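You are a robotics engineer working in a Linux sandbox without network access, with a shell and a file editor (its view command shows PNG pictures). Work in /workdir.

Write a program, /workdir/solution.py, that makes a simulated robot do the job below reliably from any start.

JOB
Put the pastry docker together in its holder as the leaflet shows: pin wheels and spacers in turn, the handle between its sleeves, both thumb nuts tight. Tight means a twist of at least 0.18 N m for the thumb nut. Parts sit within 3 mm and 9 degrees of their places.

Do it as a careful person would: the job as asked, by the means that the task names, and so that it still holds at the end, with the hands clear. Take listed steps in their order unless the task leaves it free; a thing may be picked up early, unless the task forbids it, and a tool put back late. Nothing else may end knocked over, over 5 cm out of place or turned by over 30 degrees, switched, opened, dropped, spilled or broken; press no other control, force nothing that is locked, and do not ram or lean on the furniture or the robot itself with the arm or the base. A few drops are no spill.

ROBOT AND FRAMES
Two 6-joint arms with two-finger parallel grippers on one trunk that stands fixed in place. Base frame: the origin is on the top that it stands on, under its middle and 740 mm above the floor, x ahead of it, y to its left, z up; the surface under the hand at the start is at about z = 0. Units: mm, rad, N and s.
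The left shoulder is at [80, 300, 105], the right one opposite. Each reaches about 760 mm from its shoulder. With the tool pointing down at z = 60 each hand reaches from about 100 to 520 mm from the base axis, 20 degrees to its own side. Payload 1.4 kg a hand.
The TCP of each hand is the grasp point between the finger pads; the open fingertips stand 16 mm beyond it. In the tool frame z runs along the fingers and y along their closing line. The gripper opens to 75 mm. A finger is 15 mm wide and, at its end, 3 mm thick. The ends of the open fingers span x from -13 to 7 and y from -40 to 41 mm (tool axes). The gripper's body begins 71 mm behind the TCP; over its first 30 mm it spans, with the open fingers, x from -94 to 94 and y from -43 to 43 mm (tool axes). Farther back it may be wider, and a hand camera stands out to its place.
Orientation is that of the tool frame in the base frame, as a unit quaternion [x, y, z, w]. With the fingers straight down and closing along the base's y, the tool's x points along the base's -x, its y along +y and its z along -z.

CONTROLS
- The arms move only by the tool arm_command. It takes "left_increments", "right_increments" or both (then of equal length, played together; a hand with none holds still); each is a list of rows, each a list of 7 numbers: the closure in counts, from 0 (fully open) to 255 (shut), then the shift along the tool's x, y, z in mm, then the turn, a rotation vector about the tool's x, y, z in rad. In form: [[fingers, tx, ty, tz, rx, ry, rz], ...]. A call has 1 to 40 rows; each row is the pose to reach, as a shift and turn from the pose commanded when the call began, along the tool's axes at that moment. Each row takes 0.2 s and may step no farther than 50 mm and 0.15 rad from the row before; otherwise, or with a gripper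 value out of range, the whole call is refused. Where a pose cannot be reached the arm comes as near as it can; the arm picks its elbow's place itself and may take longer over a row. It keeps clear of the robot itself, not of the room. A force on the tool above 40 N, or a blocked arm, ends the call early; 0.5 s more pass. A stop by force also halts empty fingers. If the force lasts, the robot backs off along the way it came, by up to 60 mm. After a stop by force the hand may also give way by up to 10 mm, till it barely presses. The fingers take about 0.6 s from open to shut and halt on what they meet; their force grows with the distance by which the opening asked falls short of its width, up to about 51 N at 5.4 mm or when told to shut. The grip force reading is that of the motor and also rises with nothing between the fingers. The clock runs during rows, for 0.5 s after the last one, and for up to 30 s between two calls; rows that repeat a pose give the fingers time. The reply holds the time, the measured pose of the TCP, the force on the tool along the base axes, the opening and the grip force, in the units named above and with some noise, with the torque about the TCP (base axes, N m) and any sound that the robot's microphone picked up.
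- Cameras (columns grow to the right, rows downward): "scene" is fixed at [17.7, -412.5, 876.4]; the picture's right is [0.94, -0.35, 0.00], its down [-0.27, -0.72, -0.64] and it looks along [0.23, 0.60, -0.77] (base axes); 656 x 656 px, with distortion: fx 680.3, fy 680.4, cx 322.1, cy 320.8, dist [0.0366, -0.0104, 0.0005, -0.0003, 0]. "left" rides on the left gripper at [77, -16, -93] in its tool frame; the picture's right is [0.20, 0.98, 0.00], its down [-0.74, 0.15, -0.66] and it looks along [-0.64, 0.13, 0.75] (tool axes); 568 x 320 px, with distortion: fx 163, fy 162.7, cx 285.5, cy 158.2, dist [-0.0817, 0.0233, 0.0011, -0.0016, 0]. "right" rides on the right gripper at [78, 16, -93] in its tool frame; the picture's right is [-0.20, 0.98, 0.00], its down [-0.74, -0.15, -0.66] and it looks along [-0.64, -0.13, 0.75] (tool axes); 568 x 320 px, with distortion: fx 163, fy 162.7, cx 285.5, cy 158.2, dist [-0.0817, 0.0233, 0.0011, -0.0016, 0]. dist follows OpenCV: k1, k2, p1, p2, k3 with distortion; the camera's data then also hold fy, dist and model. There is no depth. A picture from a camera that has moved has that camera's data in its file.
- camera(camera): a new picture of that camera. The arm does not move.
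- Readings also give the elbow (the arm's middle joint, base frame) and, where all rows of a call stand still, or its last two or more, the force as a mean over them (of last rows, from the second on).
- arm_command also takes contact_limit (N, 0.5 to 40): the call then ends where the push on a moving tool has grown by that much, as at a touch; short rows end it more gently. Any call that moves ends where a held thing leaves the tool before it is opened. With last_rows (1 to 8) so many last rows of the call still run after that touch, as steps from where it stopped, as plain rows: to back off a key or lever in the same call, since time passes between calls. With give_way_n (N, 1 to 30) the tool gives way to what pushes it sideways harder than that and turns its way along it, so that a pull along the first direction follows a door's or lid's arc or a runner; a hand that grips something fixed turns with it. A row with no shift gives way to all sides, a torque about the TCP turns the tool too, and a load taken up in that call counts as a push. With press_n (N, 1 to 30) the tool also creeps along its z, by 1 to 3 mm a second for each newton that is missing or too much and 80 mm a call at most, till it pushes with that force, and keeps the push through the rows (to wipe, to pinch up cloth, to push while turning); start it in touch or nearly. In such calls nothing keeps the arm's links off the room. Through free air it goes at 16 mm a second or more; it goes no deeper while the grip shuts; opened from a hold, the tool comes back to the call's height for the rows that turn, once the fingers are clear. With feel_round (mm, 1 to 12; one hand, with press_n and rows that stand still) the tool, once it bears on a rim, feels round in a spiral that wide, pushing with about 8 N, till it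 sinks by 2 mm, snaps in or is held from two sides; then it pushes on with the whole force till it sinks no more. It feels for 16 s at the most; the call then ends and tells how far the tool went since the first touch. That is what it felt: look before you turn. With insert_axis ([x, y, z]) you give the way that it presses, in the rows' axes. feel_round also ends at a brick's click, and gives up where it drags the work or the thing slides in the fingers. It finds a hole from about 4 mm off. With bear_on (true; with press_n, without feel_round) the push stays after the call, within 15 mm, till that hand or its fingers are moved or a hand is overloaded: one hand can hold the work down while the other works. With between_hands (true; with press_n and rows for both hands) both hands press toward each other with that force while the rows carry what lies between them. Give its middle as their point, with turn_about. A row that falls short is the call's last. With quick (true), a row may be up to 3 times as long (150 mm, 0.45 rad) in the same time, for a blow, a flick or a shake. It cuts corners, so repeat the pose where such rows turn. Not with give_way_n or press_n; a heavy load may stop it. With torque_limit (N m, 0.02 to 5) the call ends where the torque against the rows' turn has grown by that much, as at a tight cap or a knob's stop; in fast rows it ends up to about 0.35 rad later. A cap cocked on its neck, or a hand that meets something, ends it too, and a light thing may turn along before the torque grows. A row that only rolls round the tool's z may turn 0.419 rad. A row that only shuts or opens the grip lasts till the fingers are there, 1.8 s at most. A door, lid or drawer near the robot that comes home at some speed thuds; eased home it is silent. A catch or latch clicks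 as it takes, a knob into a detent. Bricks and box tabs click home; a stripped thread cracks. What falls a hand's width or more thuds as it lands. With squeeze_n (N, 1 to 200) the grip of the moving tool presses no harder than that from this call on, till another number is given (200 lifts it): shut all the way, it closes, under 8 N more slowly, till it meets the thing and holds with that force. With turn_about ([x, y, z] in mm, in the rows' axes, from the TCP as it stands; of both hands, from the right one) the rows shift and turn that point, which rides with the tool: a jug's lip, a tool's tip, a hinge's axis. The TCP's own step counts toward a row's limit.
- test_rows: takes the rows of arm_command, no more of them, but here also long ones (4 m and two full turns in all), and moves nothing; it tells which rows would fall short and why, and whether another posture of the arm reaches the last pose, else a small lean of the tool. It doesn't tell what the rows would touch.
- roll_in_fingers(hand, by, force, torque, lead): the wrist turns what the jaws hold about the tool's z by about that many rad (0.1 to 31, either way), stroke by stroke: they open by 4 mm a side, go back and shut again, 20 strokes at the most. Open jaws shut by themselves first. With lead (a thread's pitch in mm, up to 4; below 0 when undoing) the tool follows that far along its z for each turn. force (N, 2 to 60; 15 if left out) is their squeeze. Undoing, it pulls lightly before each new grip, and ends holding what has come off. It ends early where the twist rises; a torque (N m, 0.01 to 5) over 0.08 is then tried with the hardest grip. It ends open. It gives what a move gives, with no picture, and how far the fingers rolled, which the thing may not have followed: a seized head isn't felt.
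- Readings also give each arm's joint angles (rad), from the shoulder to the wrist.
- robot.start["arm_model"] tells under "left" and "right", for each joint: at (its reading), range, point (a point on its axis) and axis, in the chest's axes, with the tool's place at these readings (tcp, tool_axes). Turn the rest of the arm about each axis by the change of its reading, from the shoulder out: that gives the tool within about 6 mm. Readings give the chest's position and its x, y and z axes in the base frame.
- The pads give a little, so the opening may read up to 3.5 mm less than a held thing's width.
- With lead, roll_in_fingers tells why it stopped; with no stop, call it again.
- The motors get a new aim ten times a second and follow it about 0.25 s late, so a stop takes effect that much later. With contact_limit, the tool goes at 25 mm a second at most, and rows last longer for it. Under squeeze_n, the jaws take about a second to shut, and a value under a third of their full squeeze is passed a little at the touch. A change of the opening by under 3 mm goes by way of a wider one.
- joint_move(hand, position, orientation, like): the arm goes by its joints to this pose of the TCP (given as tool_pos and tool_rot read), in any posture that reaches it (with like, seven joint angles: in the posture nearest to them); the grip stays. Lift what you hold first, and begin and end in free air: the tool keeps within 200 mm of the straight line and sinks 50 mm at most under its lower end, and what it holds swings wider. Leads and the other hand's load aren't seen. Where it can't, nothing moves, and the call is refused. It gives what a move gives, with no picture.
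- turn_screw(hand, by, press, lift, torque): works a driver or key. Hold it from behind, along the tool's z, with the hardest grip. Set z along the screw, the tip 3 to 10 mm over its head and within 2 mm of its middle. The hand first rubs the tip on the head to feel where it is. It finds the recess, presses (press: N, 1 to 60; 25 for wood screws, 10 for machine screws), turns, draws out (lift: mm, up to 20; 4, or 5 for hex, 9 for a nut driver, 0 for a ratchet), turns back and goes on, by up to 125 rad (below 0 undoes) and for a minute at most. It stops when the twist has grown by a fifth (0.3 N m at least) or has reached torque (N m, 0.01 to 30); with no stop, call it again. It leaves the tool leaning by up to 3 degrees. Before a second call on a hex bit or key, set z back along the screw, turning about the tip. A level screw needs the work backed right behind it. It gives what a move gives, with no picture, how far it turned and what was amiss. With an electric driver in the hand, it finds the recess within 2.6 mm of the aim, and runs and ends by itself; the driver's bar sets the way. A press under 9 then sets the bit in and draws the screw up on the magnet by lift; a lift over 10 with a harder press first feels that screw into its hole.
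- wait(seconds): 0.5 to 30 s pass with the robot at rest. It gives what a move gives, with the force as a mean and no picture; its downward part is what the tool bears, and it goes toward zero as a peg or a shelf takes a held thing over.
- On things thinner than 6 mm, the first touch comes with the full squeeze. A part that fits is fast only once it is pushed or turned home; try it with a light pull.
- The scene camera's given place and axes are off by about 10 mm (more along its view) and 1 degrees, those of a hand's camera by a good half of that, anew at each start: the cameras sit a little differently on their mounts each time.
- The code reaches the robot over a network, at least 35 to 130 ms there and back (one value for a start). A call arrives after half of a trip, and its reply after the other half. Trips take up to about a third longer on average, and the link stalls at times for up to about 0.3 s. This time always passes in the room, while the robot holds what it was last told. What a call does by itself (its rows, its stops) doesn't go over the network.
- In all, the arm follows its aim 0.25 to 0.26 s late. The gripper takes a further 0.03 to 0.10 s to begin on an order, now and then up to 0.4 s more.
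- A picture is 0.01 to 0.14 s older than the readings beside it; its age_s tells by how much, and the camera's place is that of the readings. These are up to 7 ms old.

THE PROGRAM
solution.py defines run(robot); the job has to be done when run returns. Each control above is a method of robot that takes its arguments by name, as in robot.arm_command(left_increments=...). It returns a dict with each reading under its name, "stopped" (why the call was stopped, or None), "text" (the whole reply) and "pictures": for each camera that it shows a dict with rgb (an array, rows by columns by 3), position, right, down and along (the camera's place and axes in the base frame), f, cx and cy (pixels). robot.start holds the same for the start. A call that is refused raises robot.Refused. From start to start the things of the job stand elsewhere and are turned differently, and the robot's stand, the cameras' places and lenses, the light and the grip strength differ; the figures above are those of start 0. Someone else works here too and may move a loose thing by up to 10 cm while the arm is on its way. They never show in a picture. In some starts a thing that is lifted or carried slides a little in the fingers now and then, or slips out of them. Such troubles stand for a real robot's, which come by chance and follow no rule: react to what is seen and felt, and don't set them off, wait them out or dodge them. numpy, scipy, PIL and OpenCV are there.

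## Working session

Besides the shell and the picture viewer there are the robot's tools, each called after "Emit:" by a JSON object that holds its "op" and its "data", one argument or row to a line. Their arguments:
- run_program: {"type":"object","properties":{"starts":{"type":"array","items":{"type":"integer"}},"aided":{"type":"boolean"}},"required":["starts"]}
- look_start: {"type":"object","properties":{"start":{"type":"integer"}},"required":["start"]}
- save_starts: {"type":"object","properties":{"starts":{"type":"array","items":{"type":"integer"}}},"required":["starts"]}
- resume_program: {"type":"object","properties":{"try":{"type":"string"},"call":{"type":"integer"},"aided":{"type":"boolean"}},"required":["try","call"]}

Start 0 reads:
time: 0.0
left_tool_pos: [398.0, 297.9, 135.8]
left_tool_rot: [-0.001, 1.0, -0.001, 0.0]
left_contact_force: [-0.8, -0.8, 0.2]
left_wrist_torque: [0.0, -0.03, -0.01]
left_grip_width: 75.0
left_finger_force: 0.0
left_joint angles: [0.003, 0.438, 0.0, 1.246, 1.457, 1.569, 0.005]
left_elbow: [192.5, 298.1, 344.8]
right_tool_pos: [397.0, -298.2, 130.9]
right_tool_rot: [0.002, 1.0, 0.002, -0.002]
right_contact_force: [0.3, -0.7, -0.3]
right_wrist_torque: [0.01, 0.01, 0.01]
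right_grip_width: 75.1
right_finger_force: 0.1
right_joint angles: [0.003, 0.435, 0.0, 1.271, 1.44, 1.567, 0.005]
right_elbow: [190.9, -298.2, 345.6]
chest position: [0.1, 0.0, 105.0]
chest axes: [[1.0, 0.0, 0.0], [0.0, 1.0, 0.0], [0.0, 0.0, 1.0]]
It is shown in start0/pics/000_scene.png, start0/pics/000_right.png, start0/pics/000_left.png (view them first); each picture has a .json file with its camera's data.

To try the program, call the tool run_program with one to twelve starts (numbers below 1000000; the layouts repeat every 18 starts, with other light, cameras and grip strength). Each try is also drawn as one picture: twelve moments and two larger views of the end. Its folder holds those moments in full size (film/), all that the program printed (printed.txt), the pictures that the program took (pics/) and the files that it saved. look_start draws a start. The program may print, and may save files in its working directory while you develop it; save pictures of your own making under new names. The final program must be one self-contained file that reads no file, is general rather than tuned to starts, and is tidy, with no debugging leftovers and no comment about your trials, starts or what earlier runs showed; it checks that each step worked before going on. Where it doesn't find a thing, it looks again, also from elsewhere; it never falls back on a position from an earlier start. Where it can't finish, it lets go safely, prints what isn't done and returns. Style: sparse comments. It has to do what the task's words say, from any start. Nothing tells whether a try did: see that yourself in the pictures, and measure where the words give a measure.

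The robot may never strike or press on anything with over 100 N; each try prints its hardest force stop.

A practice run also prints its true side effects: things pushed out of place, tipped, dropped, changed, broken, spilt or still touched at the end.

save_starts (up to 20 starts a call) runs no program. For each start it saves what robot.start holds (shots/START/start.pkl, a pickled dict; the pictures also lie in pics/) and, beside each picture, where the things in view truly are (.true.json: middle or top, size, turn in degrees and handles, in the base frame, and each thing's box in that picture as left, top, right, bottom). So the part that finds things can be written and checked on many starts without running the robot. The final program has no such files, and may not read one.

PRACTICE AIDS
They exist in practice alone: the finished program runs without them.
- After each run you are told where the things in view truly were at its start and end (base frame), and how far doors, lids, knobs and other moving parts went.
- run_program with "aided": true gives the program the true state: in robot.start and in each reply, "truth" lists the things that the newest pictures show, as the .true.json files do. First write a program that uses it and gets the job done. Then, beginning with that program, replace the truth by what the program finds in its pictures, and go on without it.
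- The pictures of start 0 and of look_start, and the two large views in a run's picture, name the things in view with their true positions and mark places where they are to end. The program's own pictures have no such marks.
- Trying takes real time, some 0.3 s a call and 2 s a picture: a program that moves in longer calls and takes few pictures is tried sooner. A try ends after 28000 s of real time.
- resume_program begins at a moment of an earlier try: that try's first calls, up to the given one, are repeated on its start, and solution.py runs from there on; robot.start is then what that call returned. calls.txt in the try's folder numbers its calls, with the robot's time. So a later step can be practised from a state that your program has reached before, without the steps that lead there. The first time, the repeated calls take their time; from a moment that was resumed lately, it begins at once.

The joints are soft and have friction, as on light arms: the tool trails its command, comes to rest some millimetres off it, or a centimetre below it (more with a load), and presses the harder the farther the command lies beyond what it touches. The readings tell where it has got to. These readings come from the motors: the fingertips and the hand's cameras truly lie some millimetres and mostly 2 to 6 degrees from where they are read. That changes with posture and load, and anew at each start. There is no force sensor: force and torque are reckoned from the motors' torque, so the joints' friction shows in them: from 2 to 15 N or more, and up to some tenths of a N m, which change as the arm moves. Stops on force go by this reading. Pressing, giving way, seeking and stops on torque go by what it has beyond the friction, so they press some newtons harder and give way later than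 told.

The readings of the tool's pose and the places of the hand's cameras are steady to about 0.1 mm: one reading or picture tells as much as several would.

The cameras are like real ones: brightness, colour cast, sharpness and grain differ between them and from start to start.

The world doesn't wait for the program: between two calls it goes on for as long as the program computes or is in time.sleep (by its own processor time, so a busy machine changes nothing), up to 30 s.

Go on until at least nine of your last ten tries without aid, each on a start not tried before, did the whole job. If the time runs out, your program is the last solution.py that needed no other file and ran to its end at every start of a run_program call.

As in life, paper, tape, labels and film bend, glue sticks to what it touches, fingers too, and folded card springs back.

```bash
cd /workdir; ls -laR . | head -50; cat start0/pics/*.json; nproc; free -g; python3 -c "import cv2, scipy, numpy; print(cv2.__version__, scipy.__version__, numpy.__version__)"; pip list 2>/dev/null
```

```text
.:
total 16
drwxr-xr-x  4 agent agent 4096 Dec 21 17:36 .
drwxr-xr-x 22 root  root  4096 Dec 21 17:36 ..
drwxr-xr-x  2 agent agent 4096 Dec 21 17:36 pics
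drwxr-xr-x  3 agent agent 4096 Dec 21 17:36 start0

./pics:
total 8
drwxr-xr-x 2 agent agent 4096 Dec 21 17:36 .
drwxr-xr-x 4 agent agent 4096 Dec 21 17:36 ..

./start0:
total 12
drwxr-xr-x 3 agent agent 4096 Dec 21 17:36 .
drwxr-xr-x 4 agent agent 4096 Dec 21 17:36 ..
drwxr-xr-x 2 agent agent 4096 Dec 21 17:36 pics

./start0/pics:
total 1076
drwxr-xr-x 2 agent agent   4096 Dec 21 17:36 .
drwxr-xr-x 3 agent agent   4096 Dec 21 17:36 ..
-rw-r--r-- 1 agent agent    274 Jan  1  1970 000_left.json
-rw-r--r-- 1 agent agent 251490 Jan  1  1970 000_left.png
-rw-r--r-- 1 agent agent    273 Jan  1  1970 000_right.json
-rw-r--r-- 1 agent agent 249056 Jan  1  1970 000_right.png
-rw-r--r-- 1 agent agent    273 Jan  1  1970 000_scene.json
-rw-r--r-- 1 agent agent 576698 Jan  1  1970 000_scene.png
{"position": [319.8, 282.2, 229.1], "right": [-0.2062, 0.9785, -0.0028], "down": [0.7381, 0.1574, 0.656], "along": [0.6424, 0.1332, -0.7547], "f": 163.0, "cx": 285.5, "cy": 158.2, "fy": 162.7, "dist": [-0.0817, 0.0233, 0.0011, -0.0016, 0], "model": "radial", "age_s": 0.053}{"position": [319.2, -282.6, 225.0], "right": [0.2042, 0.9789, 0.0022], "down": [0.74, -0.1559, 0.6542], "along": [0.6409, -0.132, -0.7562], "f": 163.0, "cx": 285.5, "cy": 158.2, "fy": 162.7, "dist": [-0.0817, 0.0233, 0.0011, -0.0016, 0], "model": "radial", "age_s": 0.034}{"position": [17.7, -412.5, 876.4], "right": [0.9351, -0.3545, 0.0], "down": [-0.272, -0.7174, -0.6413], "along": [0.2273, 0.5997, -0.7673], "f": 680.3, "cx": 322.1, "cy": 320.8, "fy": 680.4, "dist": [0.0366, -0.0104, 0.0005, -0.0003, 0], "model": "radial", "age_s": 0.041}2
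               total        used        free      shared  buff/cache   available
Mem:               3           0           3           0           0           3
Swap:              0           0           0
4.12.0 1.16.1 2.3.5
```

View /workdir/start0/pics/000_scene.png

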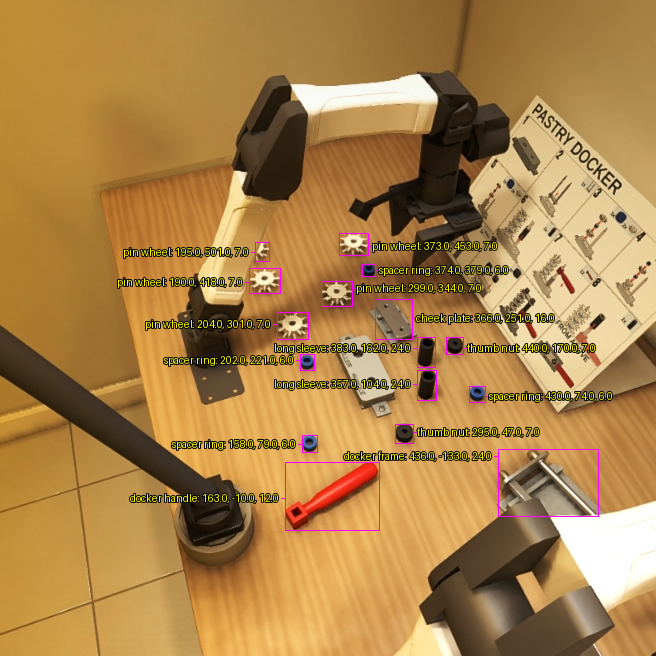

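View /workdir/start0/pics/000_right.png

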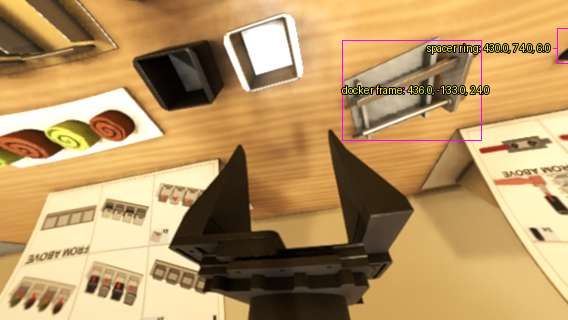

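View /workdir/start0/pics/000_left.png

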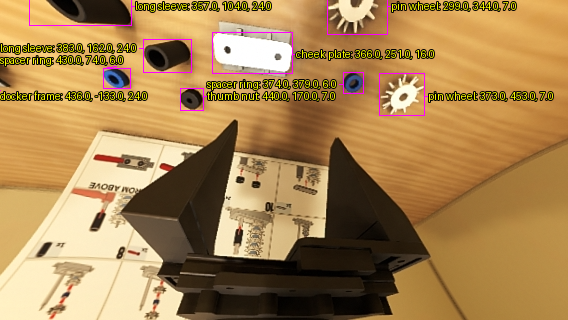

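Emit:
{"op": "save_starts", "data": {
  "starts": [0,1,2,3,4,5,6,7,8,9,10,11,12,13,14,15,16,17]
}}

```text
shots/0: start.pkl, pics/000_scene.true.json, pics/000_right.true.json, pics/000_left.true.json
shots/1: start.pkl, pics/000_scene.true.json, pics/000_right.true.json, pics/000_left.true.json
shots/2: start.pkl, pics/000_scene.true.json, pics/000_right.true.json, pics/000_left.true.json
shots/3: start.pkl, pics/000_scene.true.json, pics/000_right.true.json, pics/000_left.true.json
shots/4: start.pkl, pics/000_scene.true.json, pics/000_right.true.json, pics/000_left.true.json
shots/5: start.pkl, pics/000_scene.true.json, pics/000_right.true.json, pics/000_left.true.json
shots/6: start.pkl, pics/000_scene.true.json, pics/000_right.true.json, pics/000_left.true.json
shots/7: start.pkl, pics/000_scene.true.json, pics/000_right.true.json, pics/000_left.true.json
shots/8: start.pkl, pics/000_scene.true.json, pics/000_right.true.json, pics/000_left.true.json
shots/9: start.pkl, pics/000_scene.true.json, pics/000_right.true.json, pics/000_left.true.json
shots/10: start.pkl, pics/000_scene.true.json, pics/000_right.true.json, pics/000_left.true.json
shots/11: start.pkl, pics/000_scene.true.json, pics/000_right.true.json, pics/000_left.true.json
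shots/12: start.pkl, pics/000_scene.true.json, pics/000_right.true.json, pics/000_left.true.json
shots/13: start.pkl, pics/000_scene.true.json, pics/000_right.true.json, pics/000_left.true.json
shots/14: start.pkl, pics/000_scene.true.json, pics/000_right.true.json, pics/000_left.true.json
shots/15: start.pkl, pics/000_scene.true.json, pics/000_right.true.json, pics/000_left.true.json
shots/16: start.pkl, pics/000_scene.true.json, pics/000_right.true.json, pics/000_left.true.json
shots/17: start.pkl, pics/000_scene.true.json, pics/000_right.true.json, pics/000_left.true.json
```

Emit:
{"op": "look_start", "data": {
  "start": 1
}}

```text
time: 0.0
left_tool_pos: [396.9, 297.8, 132.8]
left_tool_rot: [-0.001, 1.0, -0.002, -0.003]
left_contact_force: [0.3, -1.0, 1.0]
left_wrist_torque: [-0.02, 0.0, -0.02]
left_grip_width: 74.7
left_finger_force: 0.0
left_joint angles: [0.003, 0.436, 0.0, 1.262, 1.449, 1.567, 0.005]
left_elbow: [193.6, 298.6, 344.0]
right_tool_pos: [398.4, -297.8, 131.1]
right_tool_rot: [0.002, 1.0, 0.002, 0.002]
right_contact_force: [-0.6, 0.9, -0.1]
right_wrist_torque: [0.03, 0.02, -0.02]
right_grip_width: 75.0
right_finger_force: 0.0
right_joint angles: [0.003, 0.433, 0.0, 1.271, 1.435, 1.567, 0.007]
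right_elbow: [193.5, -300.5, 342.8]
chest position: [0.2, 0.0, 104.9]
chest axes: [[1.0, 0.0, 0.0], [0.0, 1.0, 0.0], [0.0, 0.0, 1.0]]
pictures: runs/002_start1/pics/000_scene.png, runs/002_start1/pics/000_right.png, runs/002_start1/pics/000_left.png
```

```bash
cd /workdir; ls shots/0 shots/0/pics; python3 -c "
import json,pickle
for c in ['scene','left','right']:
    d=json.load(open(f'shots/0/pics/000_{c}.true.json'))
    print(c, type(d))
    for t in (d if isinstance(d,list) else d.items()): print('  ',t)
s=pickle.load(open('shots/0/start.pkl','rb'))
for k,v in s.items():
    if k!='pictures': print(k,repr(v))
for k,v in s['pictures'].items(): print(k,{a:(b if a!='rgb' else b.shape) for a,b in v.items()})
"
```

```text
shots/0:
pics
start.pkl

shots/0/pics:
000_left.json
000_left.png
000_left.true.json
000_right.json
000_right.png
000_right.true.json
000_scene.json
000_scene.png
000_scene.true.json
scene <class 'dict'>
   ('time_s', 0.0)
   ('things', [{'name': 'docker frame', 'centre': [436.0, -133.0, 24.0], 'size': [86.0, 30.0, 158.0], 'yaw': -166.0, 'tilt': 90, 'foot_top_z': [9.0, 39.0], 'box': [498, 449, 598, 516]}, {'name': 'pin wheel', 'centre': [204.0, 301.0, 7.0], 'size': [54.0, 54.0, 14.0], 'yaw': 81.0, 'tilt': 0, 'foot_top_z': [0.0, 14.0], 'box': [277, 312, 308, 339]}, {'name': 'spacer ring', 'centre': [158.0, 79.0, 6.0], 'size': [22.0, 22.0, 12.0], 'yaw': 11.0, 'tilt': 0, 'foot_top_z': [0.0, 12.0], 'box': [302, 435, 317, 452]}, {'name': 'pin wheel', 'centre': [190.0, 418.0, 7.0], 'size': [54.0, 54.0, 14.0], 'yaw': 96.0, 'tilt': 0, 'foot_top_z': [0.0, 14.0], 'box': [249, 268, 280, 293]}, {'name': 'spacer ring', 'centre': [430.0, 74.0, 6.0], 'size': [22.0, 22.0, 12.0], 'yaw': 5.0, 'tilt': 0, 'foot_top_z': [0.0, 12.0], 'box': [469, 386, 485, 402]}, {'name':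 'pin wheel', 'centre': [195.0, 501.0, 7.0], 'size': [54.0, 54.0, 14.0], 'yaw': 175.0, 'tilt': 0, 'foot_top_z': [0.0, 14.0], 'box': [255, 242, 269, 261]}, {'name': 'spacer ring', 'centre': [202.0, 221.0, 6.0], 'size': [22.0, 22.0, 12.0], 'yaw': 117.0, 'tilt': 0, 'foot_top_z': [0.0, 12.0], 'box': [300, 354, 314, 370]}, {'name': 'pin wheel', 'centre': [373.0, 453.0, 7.0], 'size': [54.0, 54.0, 14.0], 'yaw': 157.0, 'tilt': 0, 'foot_top_z': [0.0, 14.0], 'box': [339, 233, 368, 255]}, {'name': 'spacer ring', 'centre': [374.0, 379.0, 6.0], 'size': [22.0, 22.0, 12.0], 'yaw': -115.0, 'tilt': 0, 'foot_top_z': [0.0, 12.0], 'box': [362, 264, 375, 276]}, {'name': 'pin wheel', 'centre': [299.0, 344.0, 7.0], 'size': [54.0, 54.0, 14.0], 'yaw': -176.0, 'tilt': 0, 'foot_top_z': [0.0, 14.0], 'box': [321, 281, 352, 306]}, {'name': 'long sleeve', 'centre': [383.0, 162.0, 24.0], 'size': [23.0, 23.0, 48.0], 'yaw': -84.0, 'tilt': 0, 'foot_top_z': [0.0, 48.0], 'box': [417, 337, 435, 367]}, {'name': 'long sleeve', 'centre': [357.0, 104.0, 24.0], 'size': [23.0, 23.0, 48.0], 'yaw': 107.0, 'tilt': 0, 'foot_top_z': [0.0, 48.0], 'box': [417, 370, 436, 400]}, {'name': 'docker handle', 'centre': [163.0, -10.0, 12.0], 'size': [142.0, 25.0, 25.0], 'yaw': 14.0, 'tilt': 0, 'foot_top_z': [0.0, 25.0], 'box': [285, 462, 379, 530]}, {'name': 'cheek plate', 'centre': [366.0, 251.0, 16.0], 'size': [86.0, 30.0, 5.0], 'yaw': -86.0, 'tilt': 0, 'foot_top_z': [13.0, 18.0], 'box': [375, 299, 412, 339]}, {'name': 'thumb nut', 'centre': [440.0, 170.0, 7.0], 'size': [26.0, 26.0, 14.0], 'yaw': 52.0, 'tilt': 0, 'foot_top_z': [0.0, 14.0], 'box': [446, 337, 463, 354]}, {'name': 'thumb nut', 'centre': [295.0, 47.0, 7.0], 'size': [26.0, 26.0, 14.0], 'yaw': 59.0, 'tilt': 0, 'foot_top_z': [0.0, 14.0], 'box': [395, 424, 413, 443]}])
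left <class 'dict'>
   ('time_s', 0.0)
   ('things', [{'name': 'docker frame', 'centre': [436.0, -133.0, 24.0], 'size': [86.0, 30.0, 158.0], 'yaw': -166.0, 'tilt': 90, 'foot_top_z': [9.0, 39.0], 'box': [-170, -19, -12, 82]}, {'name': 'pin wheel', 'centre': [204.0, 301.0, 7.0], 'size': [54.0, 54.0, 14.0], 'yaw': 81.0, 'tilt': 0, 'foot_top_z': [0.0, 14.0]}, {'name': 'spacer ring', 'centre': [158.0, 79.0, 6.0], 'size': [22.0, 22.0, 12.0], 'yaw': 11.0, 'tilt': 0, 'foot_top_z': [0.0, 12.0]}, {'name': 'pin wheel', 'centre': [190.0, 418.0, 7.0], 'size': [54.0, 54.0, 14.0], 'yaw': 96.0, 'tilt': 0, 'foot_top_z': [0.0, 14.0]}, {'name': 'spacer ring', 'centre': [430.0, 74.0, 6.0], 'size': [22.0, 22.0, 12.0], 'yaw': 5.0, 'tilt': 0, 'foot_top_z': [0.0, 12.0], 'box': [103, 68, 130, 88]}, {'name': 'pin wheel', 'centre': [195.0, 501.0, 7.0], 'size': [54.0, 54.0, 14.0], 'yaw': 175.0, 'tilt': 0, 'foot_top_z': [0.0, 14.0]}, {'name': 'spacer ring', 'centre': [202.0, 221.0, 6.0], 'size': [22.0, 22.0, 12.0], 'yaw': 117.0, 'tilt': 0, 'foot_top_z': [0.0, 12.0]}, {'name': 'pin wheel', 'centre': [373.0, 453.0, 7.0], 'size': [54.0, 54.0, 14.0], 'yaw': 157.0, 'tilt': 0, 'foot_top_z': [0.0, 14.0], 'box': [379, 73, 424, 115]}, {'name': 'spacer ring', 'centre': [374.0, 379.0, 6.0], 'size': [22.0, 22.0, 12.0], 'yaw': -115.0, 'tilt': 0, 'foot_top_z': [0.0, 12.0], 'box': [343, 72, 363, 93]}, {'name': 'pin wheel', 'centre': [299.0, 344.0, 7.0], 'size': [54.0, 54.0, 14.0], 'yaw': -176.0, 'tilt': 0, 'foot_top_z': [0.0, 14.0], 'box': [327, -27, 387, 34]}, {'name': 'long sleeve', 'centre': [383.0, 162.0, 24.0], 'size': [23.0, 23.0, 48.0], 'yaw': -84.0, 'tilt': 0, 'foot_top_z': [0.0, 48.0], 'box': [143, 39, 191, 72]}, {'name': 'long sleeve', 'centre': [357.0, 104.0, 24.0], 'size': [23.0, 23.0, 48.0], 'yaw': 107.0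, 'tilt': 0, 'foot_top_z': [0.0, 48.0], 'box': [29, -30, 131, 25]}, {'name': 'docker handle', 'centre': [163.0, -10.0, 12.0], 'size': [142.0, 25.0, 25.0], 'yaw': 14.0, 'tilt': 0, 'foot_top_z': [0.0, 25.0]}, {'name': 'cheek plate', 'centre': [366.0, 251.0, 16.0], 'size': [86.0, 30.0, 5.0], 'yaw': -86.0, 'tilt': 0, 'foot_top_z': [13.0, 18.0], 'box': [212, 32, 292, 73]}, {'name': 'thumb nut', 'centre': [440.0, 170.0, 7.0], 'size': [26.0, 26.0, 14.0], 'yaw': 52.0, 'tilt': 0, 'foot_top_z': [0.0, 14.0], 'box': [180, 88, 203, 110]}, {'name': 'thumb nut', 'centre': [295.0, 47.0, 7.0], 'size': [26.0, 26.0, 14.0], 'yaw': 59.0, 'tilt': 0, 'foot_top_z': [0.0, 14.0]}])
right <class 'dict'>
   ('time_s', 0.0)
   ('things', [{'name': 'docker frame', 'centre': [436.0, -133.0, 24.0], 'size': [86.0, 30.0, 158.0], 'yaw': -166.0, 'tilt': 90, 'foot_top_z': [9.0, 39.0], 'box': [342, 40, 481, 140]}, {'name': 'pin wheel', 'centre': [204.0, 301.0, 7.0], 'size': [54.0, 54.0, 14.0], 'yaw': 81.0, 'tilt': 0, 'foot_top_z': [0.0, 14.0]}, {'name': 'spacer ring', 'centre': [158.0, 79.0, 6.0], 'size': [22.0, 22.0, 12.0], 'yaw': 11.0, 'tilt': 0, 'foot_top_z': [0.0, 12.0]}, {'name': 'pin wheel', 'centre': [190.0, 418.0, 7.0], 'size': [54.0, 54.0, 14.0], 'yaw': 96.0, 'tilt': 0, 'foot_top_z': [0.0, 14.0]}, {'name': 'spacer ring', 'centre': [430.0, 74.0, 6.0], 'size': [22.0, 22.0, 12.0], 'yaw': 5.0, 'tilt': 0, 'foot_top_z': [0.0, 12.0], 'box': [557, 28, 630, 63]}, {'name': 'pin wheel', 'centre': [195.0, 501.0, 7.0], 'size': [54.0, 54.0, 14.0], 'yaw': 175.0, 'tilt': 0, 'foot_top_z': [0.0, 14.0]}, {'name': 'spacer ring', 'centre': [202.0, 221.0, 6.0], 'size': [22.0, 22.0, 12.0], 'yaw': 117.0, 'tilt': 0, 'foot_top_z': [0.0, 12.0]}, {'name': 'pin wheel', 'centre': [373.0, 453.0, 7.0], 'size': [54.0, 54.0, 14.0],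 'yaw': 157.0, 'tilt': 0, 'foot_top_z': [0.0, 14.0]}, {'name': 'spacer ring', 'centre': [374.0, 379.0, 6.0], 'size': [22.0, 22.0, 12.0], 'yaw': -115.0, 'tilt': 0, 'foot_top_z': [0.0, 12.0]}, {'name': 'pin wheel', 'centre': [299.0, 344.0, 7.0], 'size': [54.0, 54.0, 14.0], 'yaw': -176.0, 'tilt': 0, 'foot_top_z': [0.0, 14.0]}, {'name': 'long sleeve', 'centre': [383.0, 162.0, 24.0], 'size': [23.0, 23.0, 48.0], 'yaw': -84.0, 'tilt': 0, 'foot_top_z': [0.0, 48.0]}, {'name': 'long sleeve', 'centre': [357.0, 104.0, 24.0], 'size': [23.0, 23.0, 48.0], 'yaw': 107.0, 'tilt': 0, 'foot_top_z': [0.0, 48.0]}, {'name': 'docker handle', 'centre': [163.0, -10.0, 12.0], 'size': [142.0, 25.0, 25.0], 'yaw': 14.0, 'tilt': 0, 'foot_top_z': [0.0, 25.0]}, {'name': 'cheek plate', 'centre': [366.0, 251.0, 16.0], 'size': [86.0, 30.0, 5.0], 'yaw': -86.0, 'tilt': 0, 'foot_top_z': [13.0, 18.0]}, {'name': 'thumb nut', 'centre': [440.0, 170.0, 7.0], 'size': [26.0, 26.0, 14.0], 'yaw': 52.0, 'tilt': 0, 'foot_top_z': [0.0, 14.0]}, {'name': 'thumb nut', 'centre': [295.0, 47.0, 7.0], 'size': [26.0, 26.0, 14.0], 'yaw': 59.0, 'tilt': 0, 'foot_top_z': [0.0, 14.0]}])
stopped None
text 'time: 0.0\nleft_tool_pos: [398.0, 297.9, 135.8]\nleft_tool_rot: [-0.001, 1.0, -0.001, 0.0]\nleft_contact_force: [-0.8, -0.8, 0.2]\nleft_wrist_torque: [0.0, -0.03, -0.01]\nleft_grip_width: 75.0\nleft_finger_force: 0.0\nleft_joint angles: [0.003, 0.438, 0.0, 1.246, 1.457, 1.569, 0.005]\nleft_elbow: [192.5, 298.1, 344.8]\nright_tool_pos: [397.0, -298.2, 130.9]\nright_tool_rot: [0.002, 1.0, 0.002, -0.002]\nright_contact_force: [0.3, -0.7, -0.3]\nright_wrist_torque: [0.01, 0.01, 0.01]\nright_grip_width: 75.1\nright_finger_force: 0.1\nright_joint angles: [0.003, 0.435, 0.0, 1.271, 1.44, 1.567, 0.005]\nright_elbow: [190.9, -298.2, 345.6]\nchest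 position: [0.1, 0.0, 105.0]\nchest axes: [[1.0, 0.0, 0.0], [0.0, 1.0, 0.0], [0.0, 0.0, 1.0]]'
time 0.0
left_tool_pos [398.0, 297.9, 135.8]
left_tool_rot [-0.001, 1.0, -0.001, 0.0]
left_contact_force [-0.8, -0.8, 0.2]
left_wrist_torque [0.0, -0.03, -0.01]
left_grip_width 75.0
left_finger_force 0.0
left_joint angles [0.003, 0.438, 0.0, 1.246, 1.457, 1.569, 0.005]
left_elbow [192.5, 298.1, 344.8]
right_tool_pos [397.0, -298.2, 130.9]
right_tool_rot [0.002, 1.0, 0.002, -0.002]
right_contact_force [0.3, -0.7, -0.3]
right_wrist_torque [0.01, 0.01, 0.01]
right_grip_width 75.1
right_finger_force 0.1
right_joint angles [0.003, 0.435, 0.0, 1.271, 1.44, 1.567, 0.005]
right_elbow [190.9, -298.2, 345.6]
chest position [0.1, 0.0, 105.0]
chest axes [[1.0, 0.0, 0.0], [0.0, 1.0, 0.0], [0.0, 0.0, 1.0]]
arm_model {'left': {'at': [0.00419, 0.43808, 0.0, 1.24634, 1.45805, 1.56835, 0.00593], 'range': [[-2.58309, 3.01942], [-1.53589, 2.05949], [0.0, 0.0], [0.03491, 3.05433], [-1.53589, 1.53589], [0.03491, 3.10669], [-2.05949, 2.05949]], 'point': [[60.0, 300.0, -40.9], [80.0, 299.9, 0.0], [80.0, 299.9, 0.0], [192.0, 299.4, 239.1], [442.2, 298.4, 271.0], [481.6, 298.2, 196.9], [442.1, 298.3, 161.7]], 'axis': [[0.0, 0.0, -1.0], [0.0042, 1.0, 0.0], [0.0, 0.0, 0.0], [0.0042, 1.0, 0.0], [0.0042, 1.0, 0.0], [1.0, -0.0042, -0.0008], [0.0008, 0.0025, 1.0]], 'slides': [False, False, False, False, False, False, False], 'tcp': [398.0, 297.9, 30.7], 'tool_axes': [[-1.0, -0.0018, 0.0008], [-0.0018, 1.0, -0.0025], [-0.0008, -0.0025, -1.0]]}, 'right': {'at': [0.00314, 0.43424, 0.0, 1.27043, 1.4399, 1.56748, 0.00611], 'range': [[-2.58309, 3.01942], [-1.53589, 2.05949], [0.0, 0.0], [0.03491, 3.05433], [-1.53589, 1.53589], [0.03491, 3.10669], [-2.05949, 2.05949]], 'point': [[60.0, -300.0, -40.9], [80.0, -299.9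, 0.0], [80.0, -299.9, 0.0], [191.1, -299.6, 239.5], [441.9, -298.8, 266.3], [481.2, -298.7, 192.2], [441.6, -298.7, 157.0]], 'axis': [[0.0, 0.0, 1.0], [-0.0032, 1.0, 0.0], [0.0, 0.0, 0.0], [-0.0032, 1.0, 0.0], [-0.0032, 1.0, 0.0], [-1.0, -0.0032, 0.0031], [-0.0031, 0.0033, -1.0]], 'slides': [False, False, False, False, False, False, False], 'tcp': [397.2, -298.1, 26.1], 'tool_axes': [[-1.0, 0.0029, 0.0031], [0.0029, 1.0, 0.0033], [-0.0031, 0.0033, -1.0]]}}
scene {'position': array([  17.7, -412.5,  876.4]), 'right': array([ 0.9351, -0.3545,  0.    ]), 'down': array([-0.272 , -0.7174, -0.6413]), 'along': array([ 0.2273,  0.5997, -0.7673]), 'f': 680.3, 'cx': 322.1, 'cy': 320.8, 'fy': 680.4, 'dist': array([ 0.0366, -0.0104,  0.0005, -0.0003,  0.    ]), 'model': 'radial', 'age_s': 0.041, 'rgb': (656, 656, 3)}
right {'position': array([ 319.2, -282.6,  225. ]), 'right': array([0.2042, 0.9789, 0.0022]), 'down': array([ 0.74  , -0.1559,  0.6542]), 'along': array([ 0.6409, -0.132 , -0.7562]), 'f': 163.0, 'cx': 285.5, 'cy': 158.2, 'fy': 162.7, 'dist': array([-0.0817,  0.0233,  0.0011, -0.0016,  0.    ]), 'model': 'radial', 'age_s': 0.034, 'rgb': (320, 568, 3)}
left {'position': array([319.8, 282.2, 229.1]), 'right': array([-0.2062,  0.9785, -0.0028]), 'down': array([0.7381, 0.1574, 0.656 ]), 'along': array([ 0.6424,  0.1332, -0.7547]), 'f': 163.0, 'cx': 285.5, 'cy': 158.2, 'fy': 162.7, 'dist': array([-0.0817,  0.0233,  0.0011, -0.0016,  0.    ]), 'model': 'radial', 'age_s': 0.053, 'rgb': (320, 568, 3)}
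```

View /workdir/runs/002_start1/pics/000_scene.png

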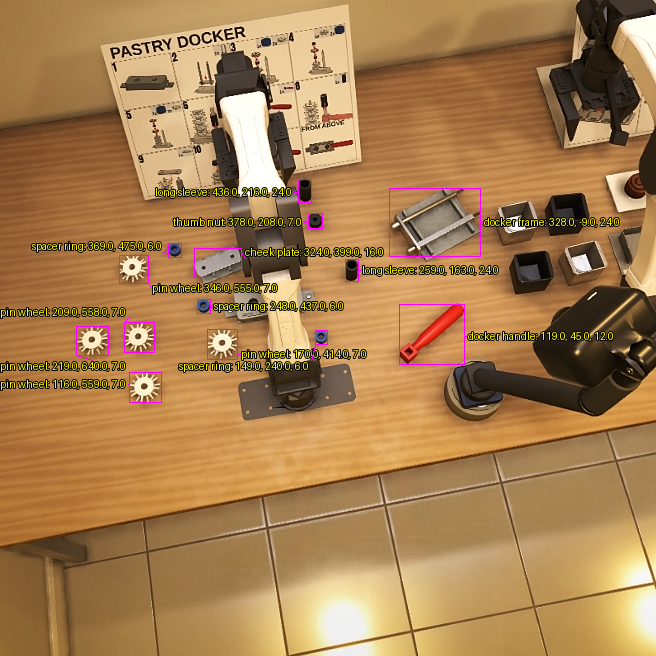

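```bash
cd /workdir; mkdir -p v; python3 -c "
import pickle,numpy as np,cv2,json
for g in range(3):
    ims=[]
    for s in range(g*6,g*6+6):
        d=pickle.load(open(f'shots/{s}/start.pkl','rb'))
        p=d['pictures']['scene']
        im=p['rgb'][:,:,::-1].copy()
        print(s,im.shape,p['position'],p['along'],p['f'],d['pictures']['left']['rgb'].shape,d['pictures']['left']['f'], d['left_tool_pos'], d['right_tool_pos'])
        im=cv2.resize(im,(656,656))
        cv2.putText(im,str(s),(10,30),0,1,(255,255,255),2)
        ims.append(im)
    cv2.imwrite(f'v/m{g}.png',np.vstack([np.hstack(ims[:3]),np.hstack(ims[3:])]))
for s in range(18):
    t=json.load(open(f'shots/{s}/pics/000_scene.true.json'))['things']
    print(s,[(x['name'][:8],x['centre'][:2],x['yaw']) for x in t if x['name'] in('docker frame','docker handle','cheek plate')],len(t))
"
```

```text
0 (656, 656, 3) [  17.7 -412.5  876.4] [ 0.2273  0.5997 -0.7673] 680.3 (320, 568, 3) 163.0 [398.0, 297.9, 135.8] [397.0, -298.2, 130.9]
1 (656, 656, 3) [-326.8  309.6 1401.8] [ 0.3526 -0.0658 -0.9335] 830.7 (320, 568, 3) 163.0 [396.9, 297.8, 132.8] [398.4, -297.8, 131.1]
2 (656, 656, 3) [-112.6 -119.5 1400.7] [ 0.2546  0.1977 -0.9466] 885.3 (320, 568, 3) 163.0 [399.3, 298.2, 119.4] [399.4, -297.7, 130.5]
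3 (656, 656, 3) [  19.8 -124.7 1046.8] [ 0.2656  0.1895 -0.9453] 638.7 (320, 568, 3) 163.0 [398.7, 297.8, 131.6] [399.3, -297.8, 130.6]
4 (656, 656, 3) [  33.8  171.6 1097.6] [ 0.1802 -0.1124 -0.9772] 633.0 (320, 568, 3) 163.0 [399.5, 297.9, 108.9] [398.1, -297.8, 130.5]
5 (656, 656, 3) [-315.   771.6  883.1] [ 0.523  -0.3878 -0.759 ] 677.0 (320, 568, 3) 163.0 [399.0, 298.0, 131.5] [398.4, -297.9, 130.8]
6 (656, 656, 3) [  64.8  -85.1 1106.4] [ 0.1891  0.1106 -0.9757] 699.4 (320, 568, 3) 163.0 [398.6, 297.3, 128.6] [397.8, -297.9, 130.8]
7 (656, 656, 3) [ -84.8    3.1 1375.9] [ 0.2393  0.0145 -0.9708] 885.3 (320, 568, 3) 163.0 [398.7, 297.6, 123.6] [398.0, -297.7, 131.0]
8 (656, 656, 3) [-246.9 -412.3  898.7] [ 0.5299  0.3574 -0.7691] 676.5 (320, 568, 3) 163.0 [398.6, 298.1, 121.4] [397.3, -298.3, 131.1]
9 (656, 656, 3) [  36.7  -54.1 1053.4] [ 0.1975 -0.0016 -0.9803] 690.0 (320, 568, 3) 163.0 [398.5, 298.2, 134.7] [397.0, -298.6, 132.2]
10 (656, 656, 3) [ -95.1 -200.8 1442.3] [ 0.2496  0.0383 -0.9676] 885.3 (320, 568, 3) 163.0 [399.4, 297.8, 118.9] [398.1, -298.1, 131.1]
11 (656, 656, 3) [  15.9 -186.7 1029. ] [ 0.2049  0.3016 -0.9312] 612.1 (320, 568, 3) 163.0 [398.4, 297.8, 134.8] [397.2, -298.6, 131.2]
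12 (656, 656, 3) [  93.4   -4.1 1065.8] [ 0.1855  0.0028 -0.9826] 839.9 (320, 568, 3) 163.0 [399.2, 297.7, 120.3] [397.7, -297.9, 130.9]
13 (656, 656, 3) [ -87.5   70.8 1039.1] [ 0.297  -0.0906 -0.9506] 669.6 (320, 568, 3) 163.0 [397.0, 297.7, 131.7] [397.7, -298.0, 130.9]
14 (656, 656, 3) [ -16.   -50.5 1009.3] [ 0.3031  0.0714 -0.9503] 671.1 (320, 568, 3) 163.0 [399.1, 297.8, 130.7] [399.2, -297.9, 130.4]
15 (656, 656, 3) [-110.6 -355.   855.3] [ 0.4125  0.5266 -0.7433] 689.4 (320, 568, 3) 163.0 [398.6, 297.9, 131.5] [399.0, -297.8, 130.8]
16 (656, 656, 3) [-122.  -582.7 1189.5] [ 0.3227  0.487  -0.8116] 885.3 (320, 568, 3) 163.0 [399.0, 298.1, 123.4] [397.4, -297.8, 131.1]
17 (656, 656, 3) [-168.5 -444.9  821.8] [ 0.3824  0.6626 -0.644 ] 678.8 (320, 568, 3) 163.0 [158.6, 539.9, 131.9] [399.2, -298.3, 131.1]
0 [('docker f', [436.0, -133.0], -166.0), ('docker h', [163.0, -10.0], 14.0), ('cheek pl', [366.0, 251.0], -86.0)] 16
1 [('docker f', [328.0, -9.0], -161.0), ('docker h', [119.0, 45.0], -59.0), ('cheek pl', [324.0, 399.0], -77.0)] 16
2 [('docker f', [354.0, -154.0], -178.0), ('docker h', [125.0, 6.0], 89.0), ('cheek pl', [416.0, 225.0], -116.0)] 16
3 [('docker f', [439.0, -248.0], 165.0), ('docker h', [266.0, -112.0], -99.0), ('cheek pl', [420.0, 105.0], -76.0)] 16
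4 [('docker f', [449.0, -230.0], 180.0), ('docker h', [163.0, -154.0], -17.0), ('cheek pl', [445.0, 88.0], -73.0)] 16
5 [('docker f', [413.0, 75.0], -175.0), ('docker h', [182.0, 191.0], -74.0), ('cheek pl', [399.0, 375.0], -70.0)] 16
6 [('docker f', [442.0, -253.0], 172.0), ('docker h', [290.0, -240.0], -159.0), ('cheek pl', [403.0, 150.0], -96.0)] 16
7 [('docker f', [398.0, -231.0], 179.0), ('docker h', [168.0, -160.0], -126.0), ('cheek pl', [379.0, 154.0], -75.0)] 16
8 [('docker f', [421.0, -321.0], 165.0), ('docker h', [144.0, -143.0], -164.0), ('cheek pl', [346.0, -36.0], -90.0)] 16
9 [('docker f', [387.0, -327.0], 176.0), ('docker h', [175.0, -352.0], -91.0), ('cheek pl', [428.0, 33.0], -76.0)] 16
10 [('docker f', [458.0, -445.0], 168.0), ('docker h', [209.0, -391.0], -151.0), ('cheek pl', [417.0, -83.0], -125.0)] 16
11 [('docker f', [427.0, -134.0], 165.0), ('docker h', [161.0, -88.0], 137.0), ('cheek pl', [468.0, 205.0], -87.0)] 16
12 [('docker f', [437.0, -329.0], -180.0), ('docker h', [281.0, -251.0], 95.0), ('cheek pl', [372.0, 32.0], -110.0)] 16
13 [('docker f', [445.0, -336.0], 173.0), ('docker h', [282.0, -271.0], -102.0), ('cheek pl', [367.0, 44.0], -106.0)] 16
14 [('docker f', [377.0, -295.0], -180.0), ('docker h', [273.0, -131.0], -51.0), ('cheek pl', [371.0, 51.0], -91.0)] 16
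15 [('docker f', [419.0, -164.0], 180.0), ('docker h', [266.0, -43.0], -75.0), ('cheek pl', [446.0, 211.0], -122.0)] 16
16 [('docker f', [371.0, -255.0], 151.0), ('docker h', [234.0, -116.0], -67.0), ('cheek pl', [352.0, 69.0], -61.0)] 16
17 [('docker f', [449.0, -53.0], 177.0), ('docker h', [168.0, 128.0], -137.0), ('cheek pl', [417.0, 270.0], -60.0)] 16
```

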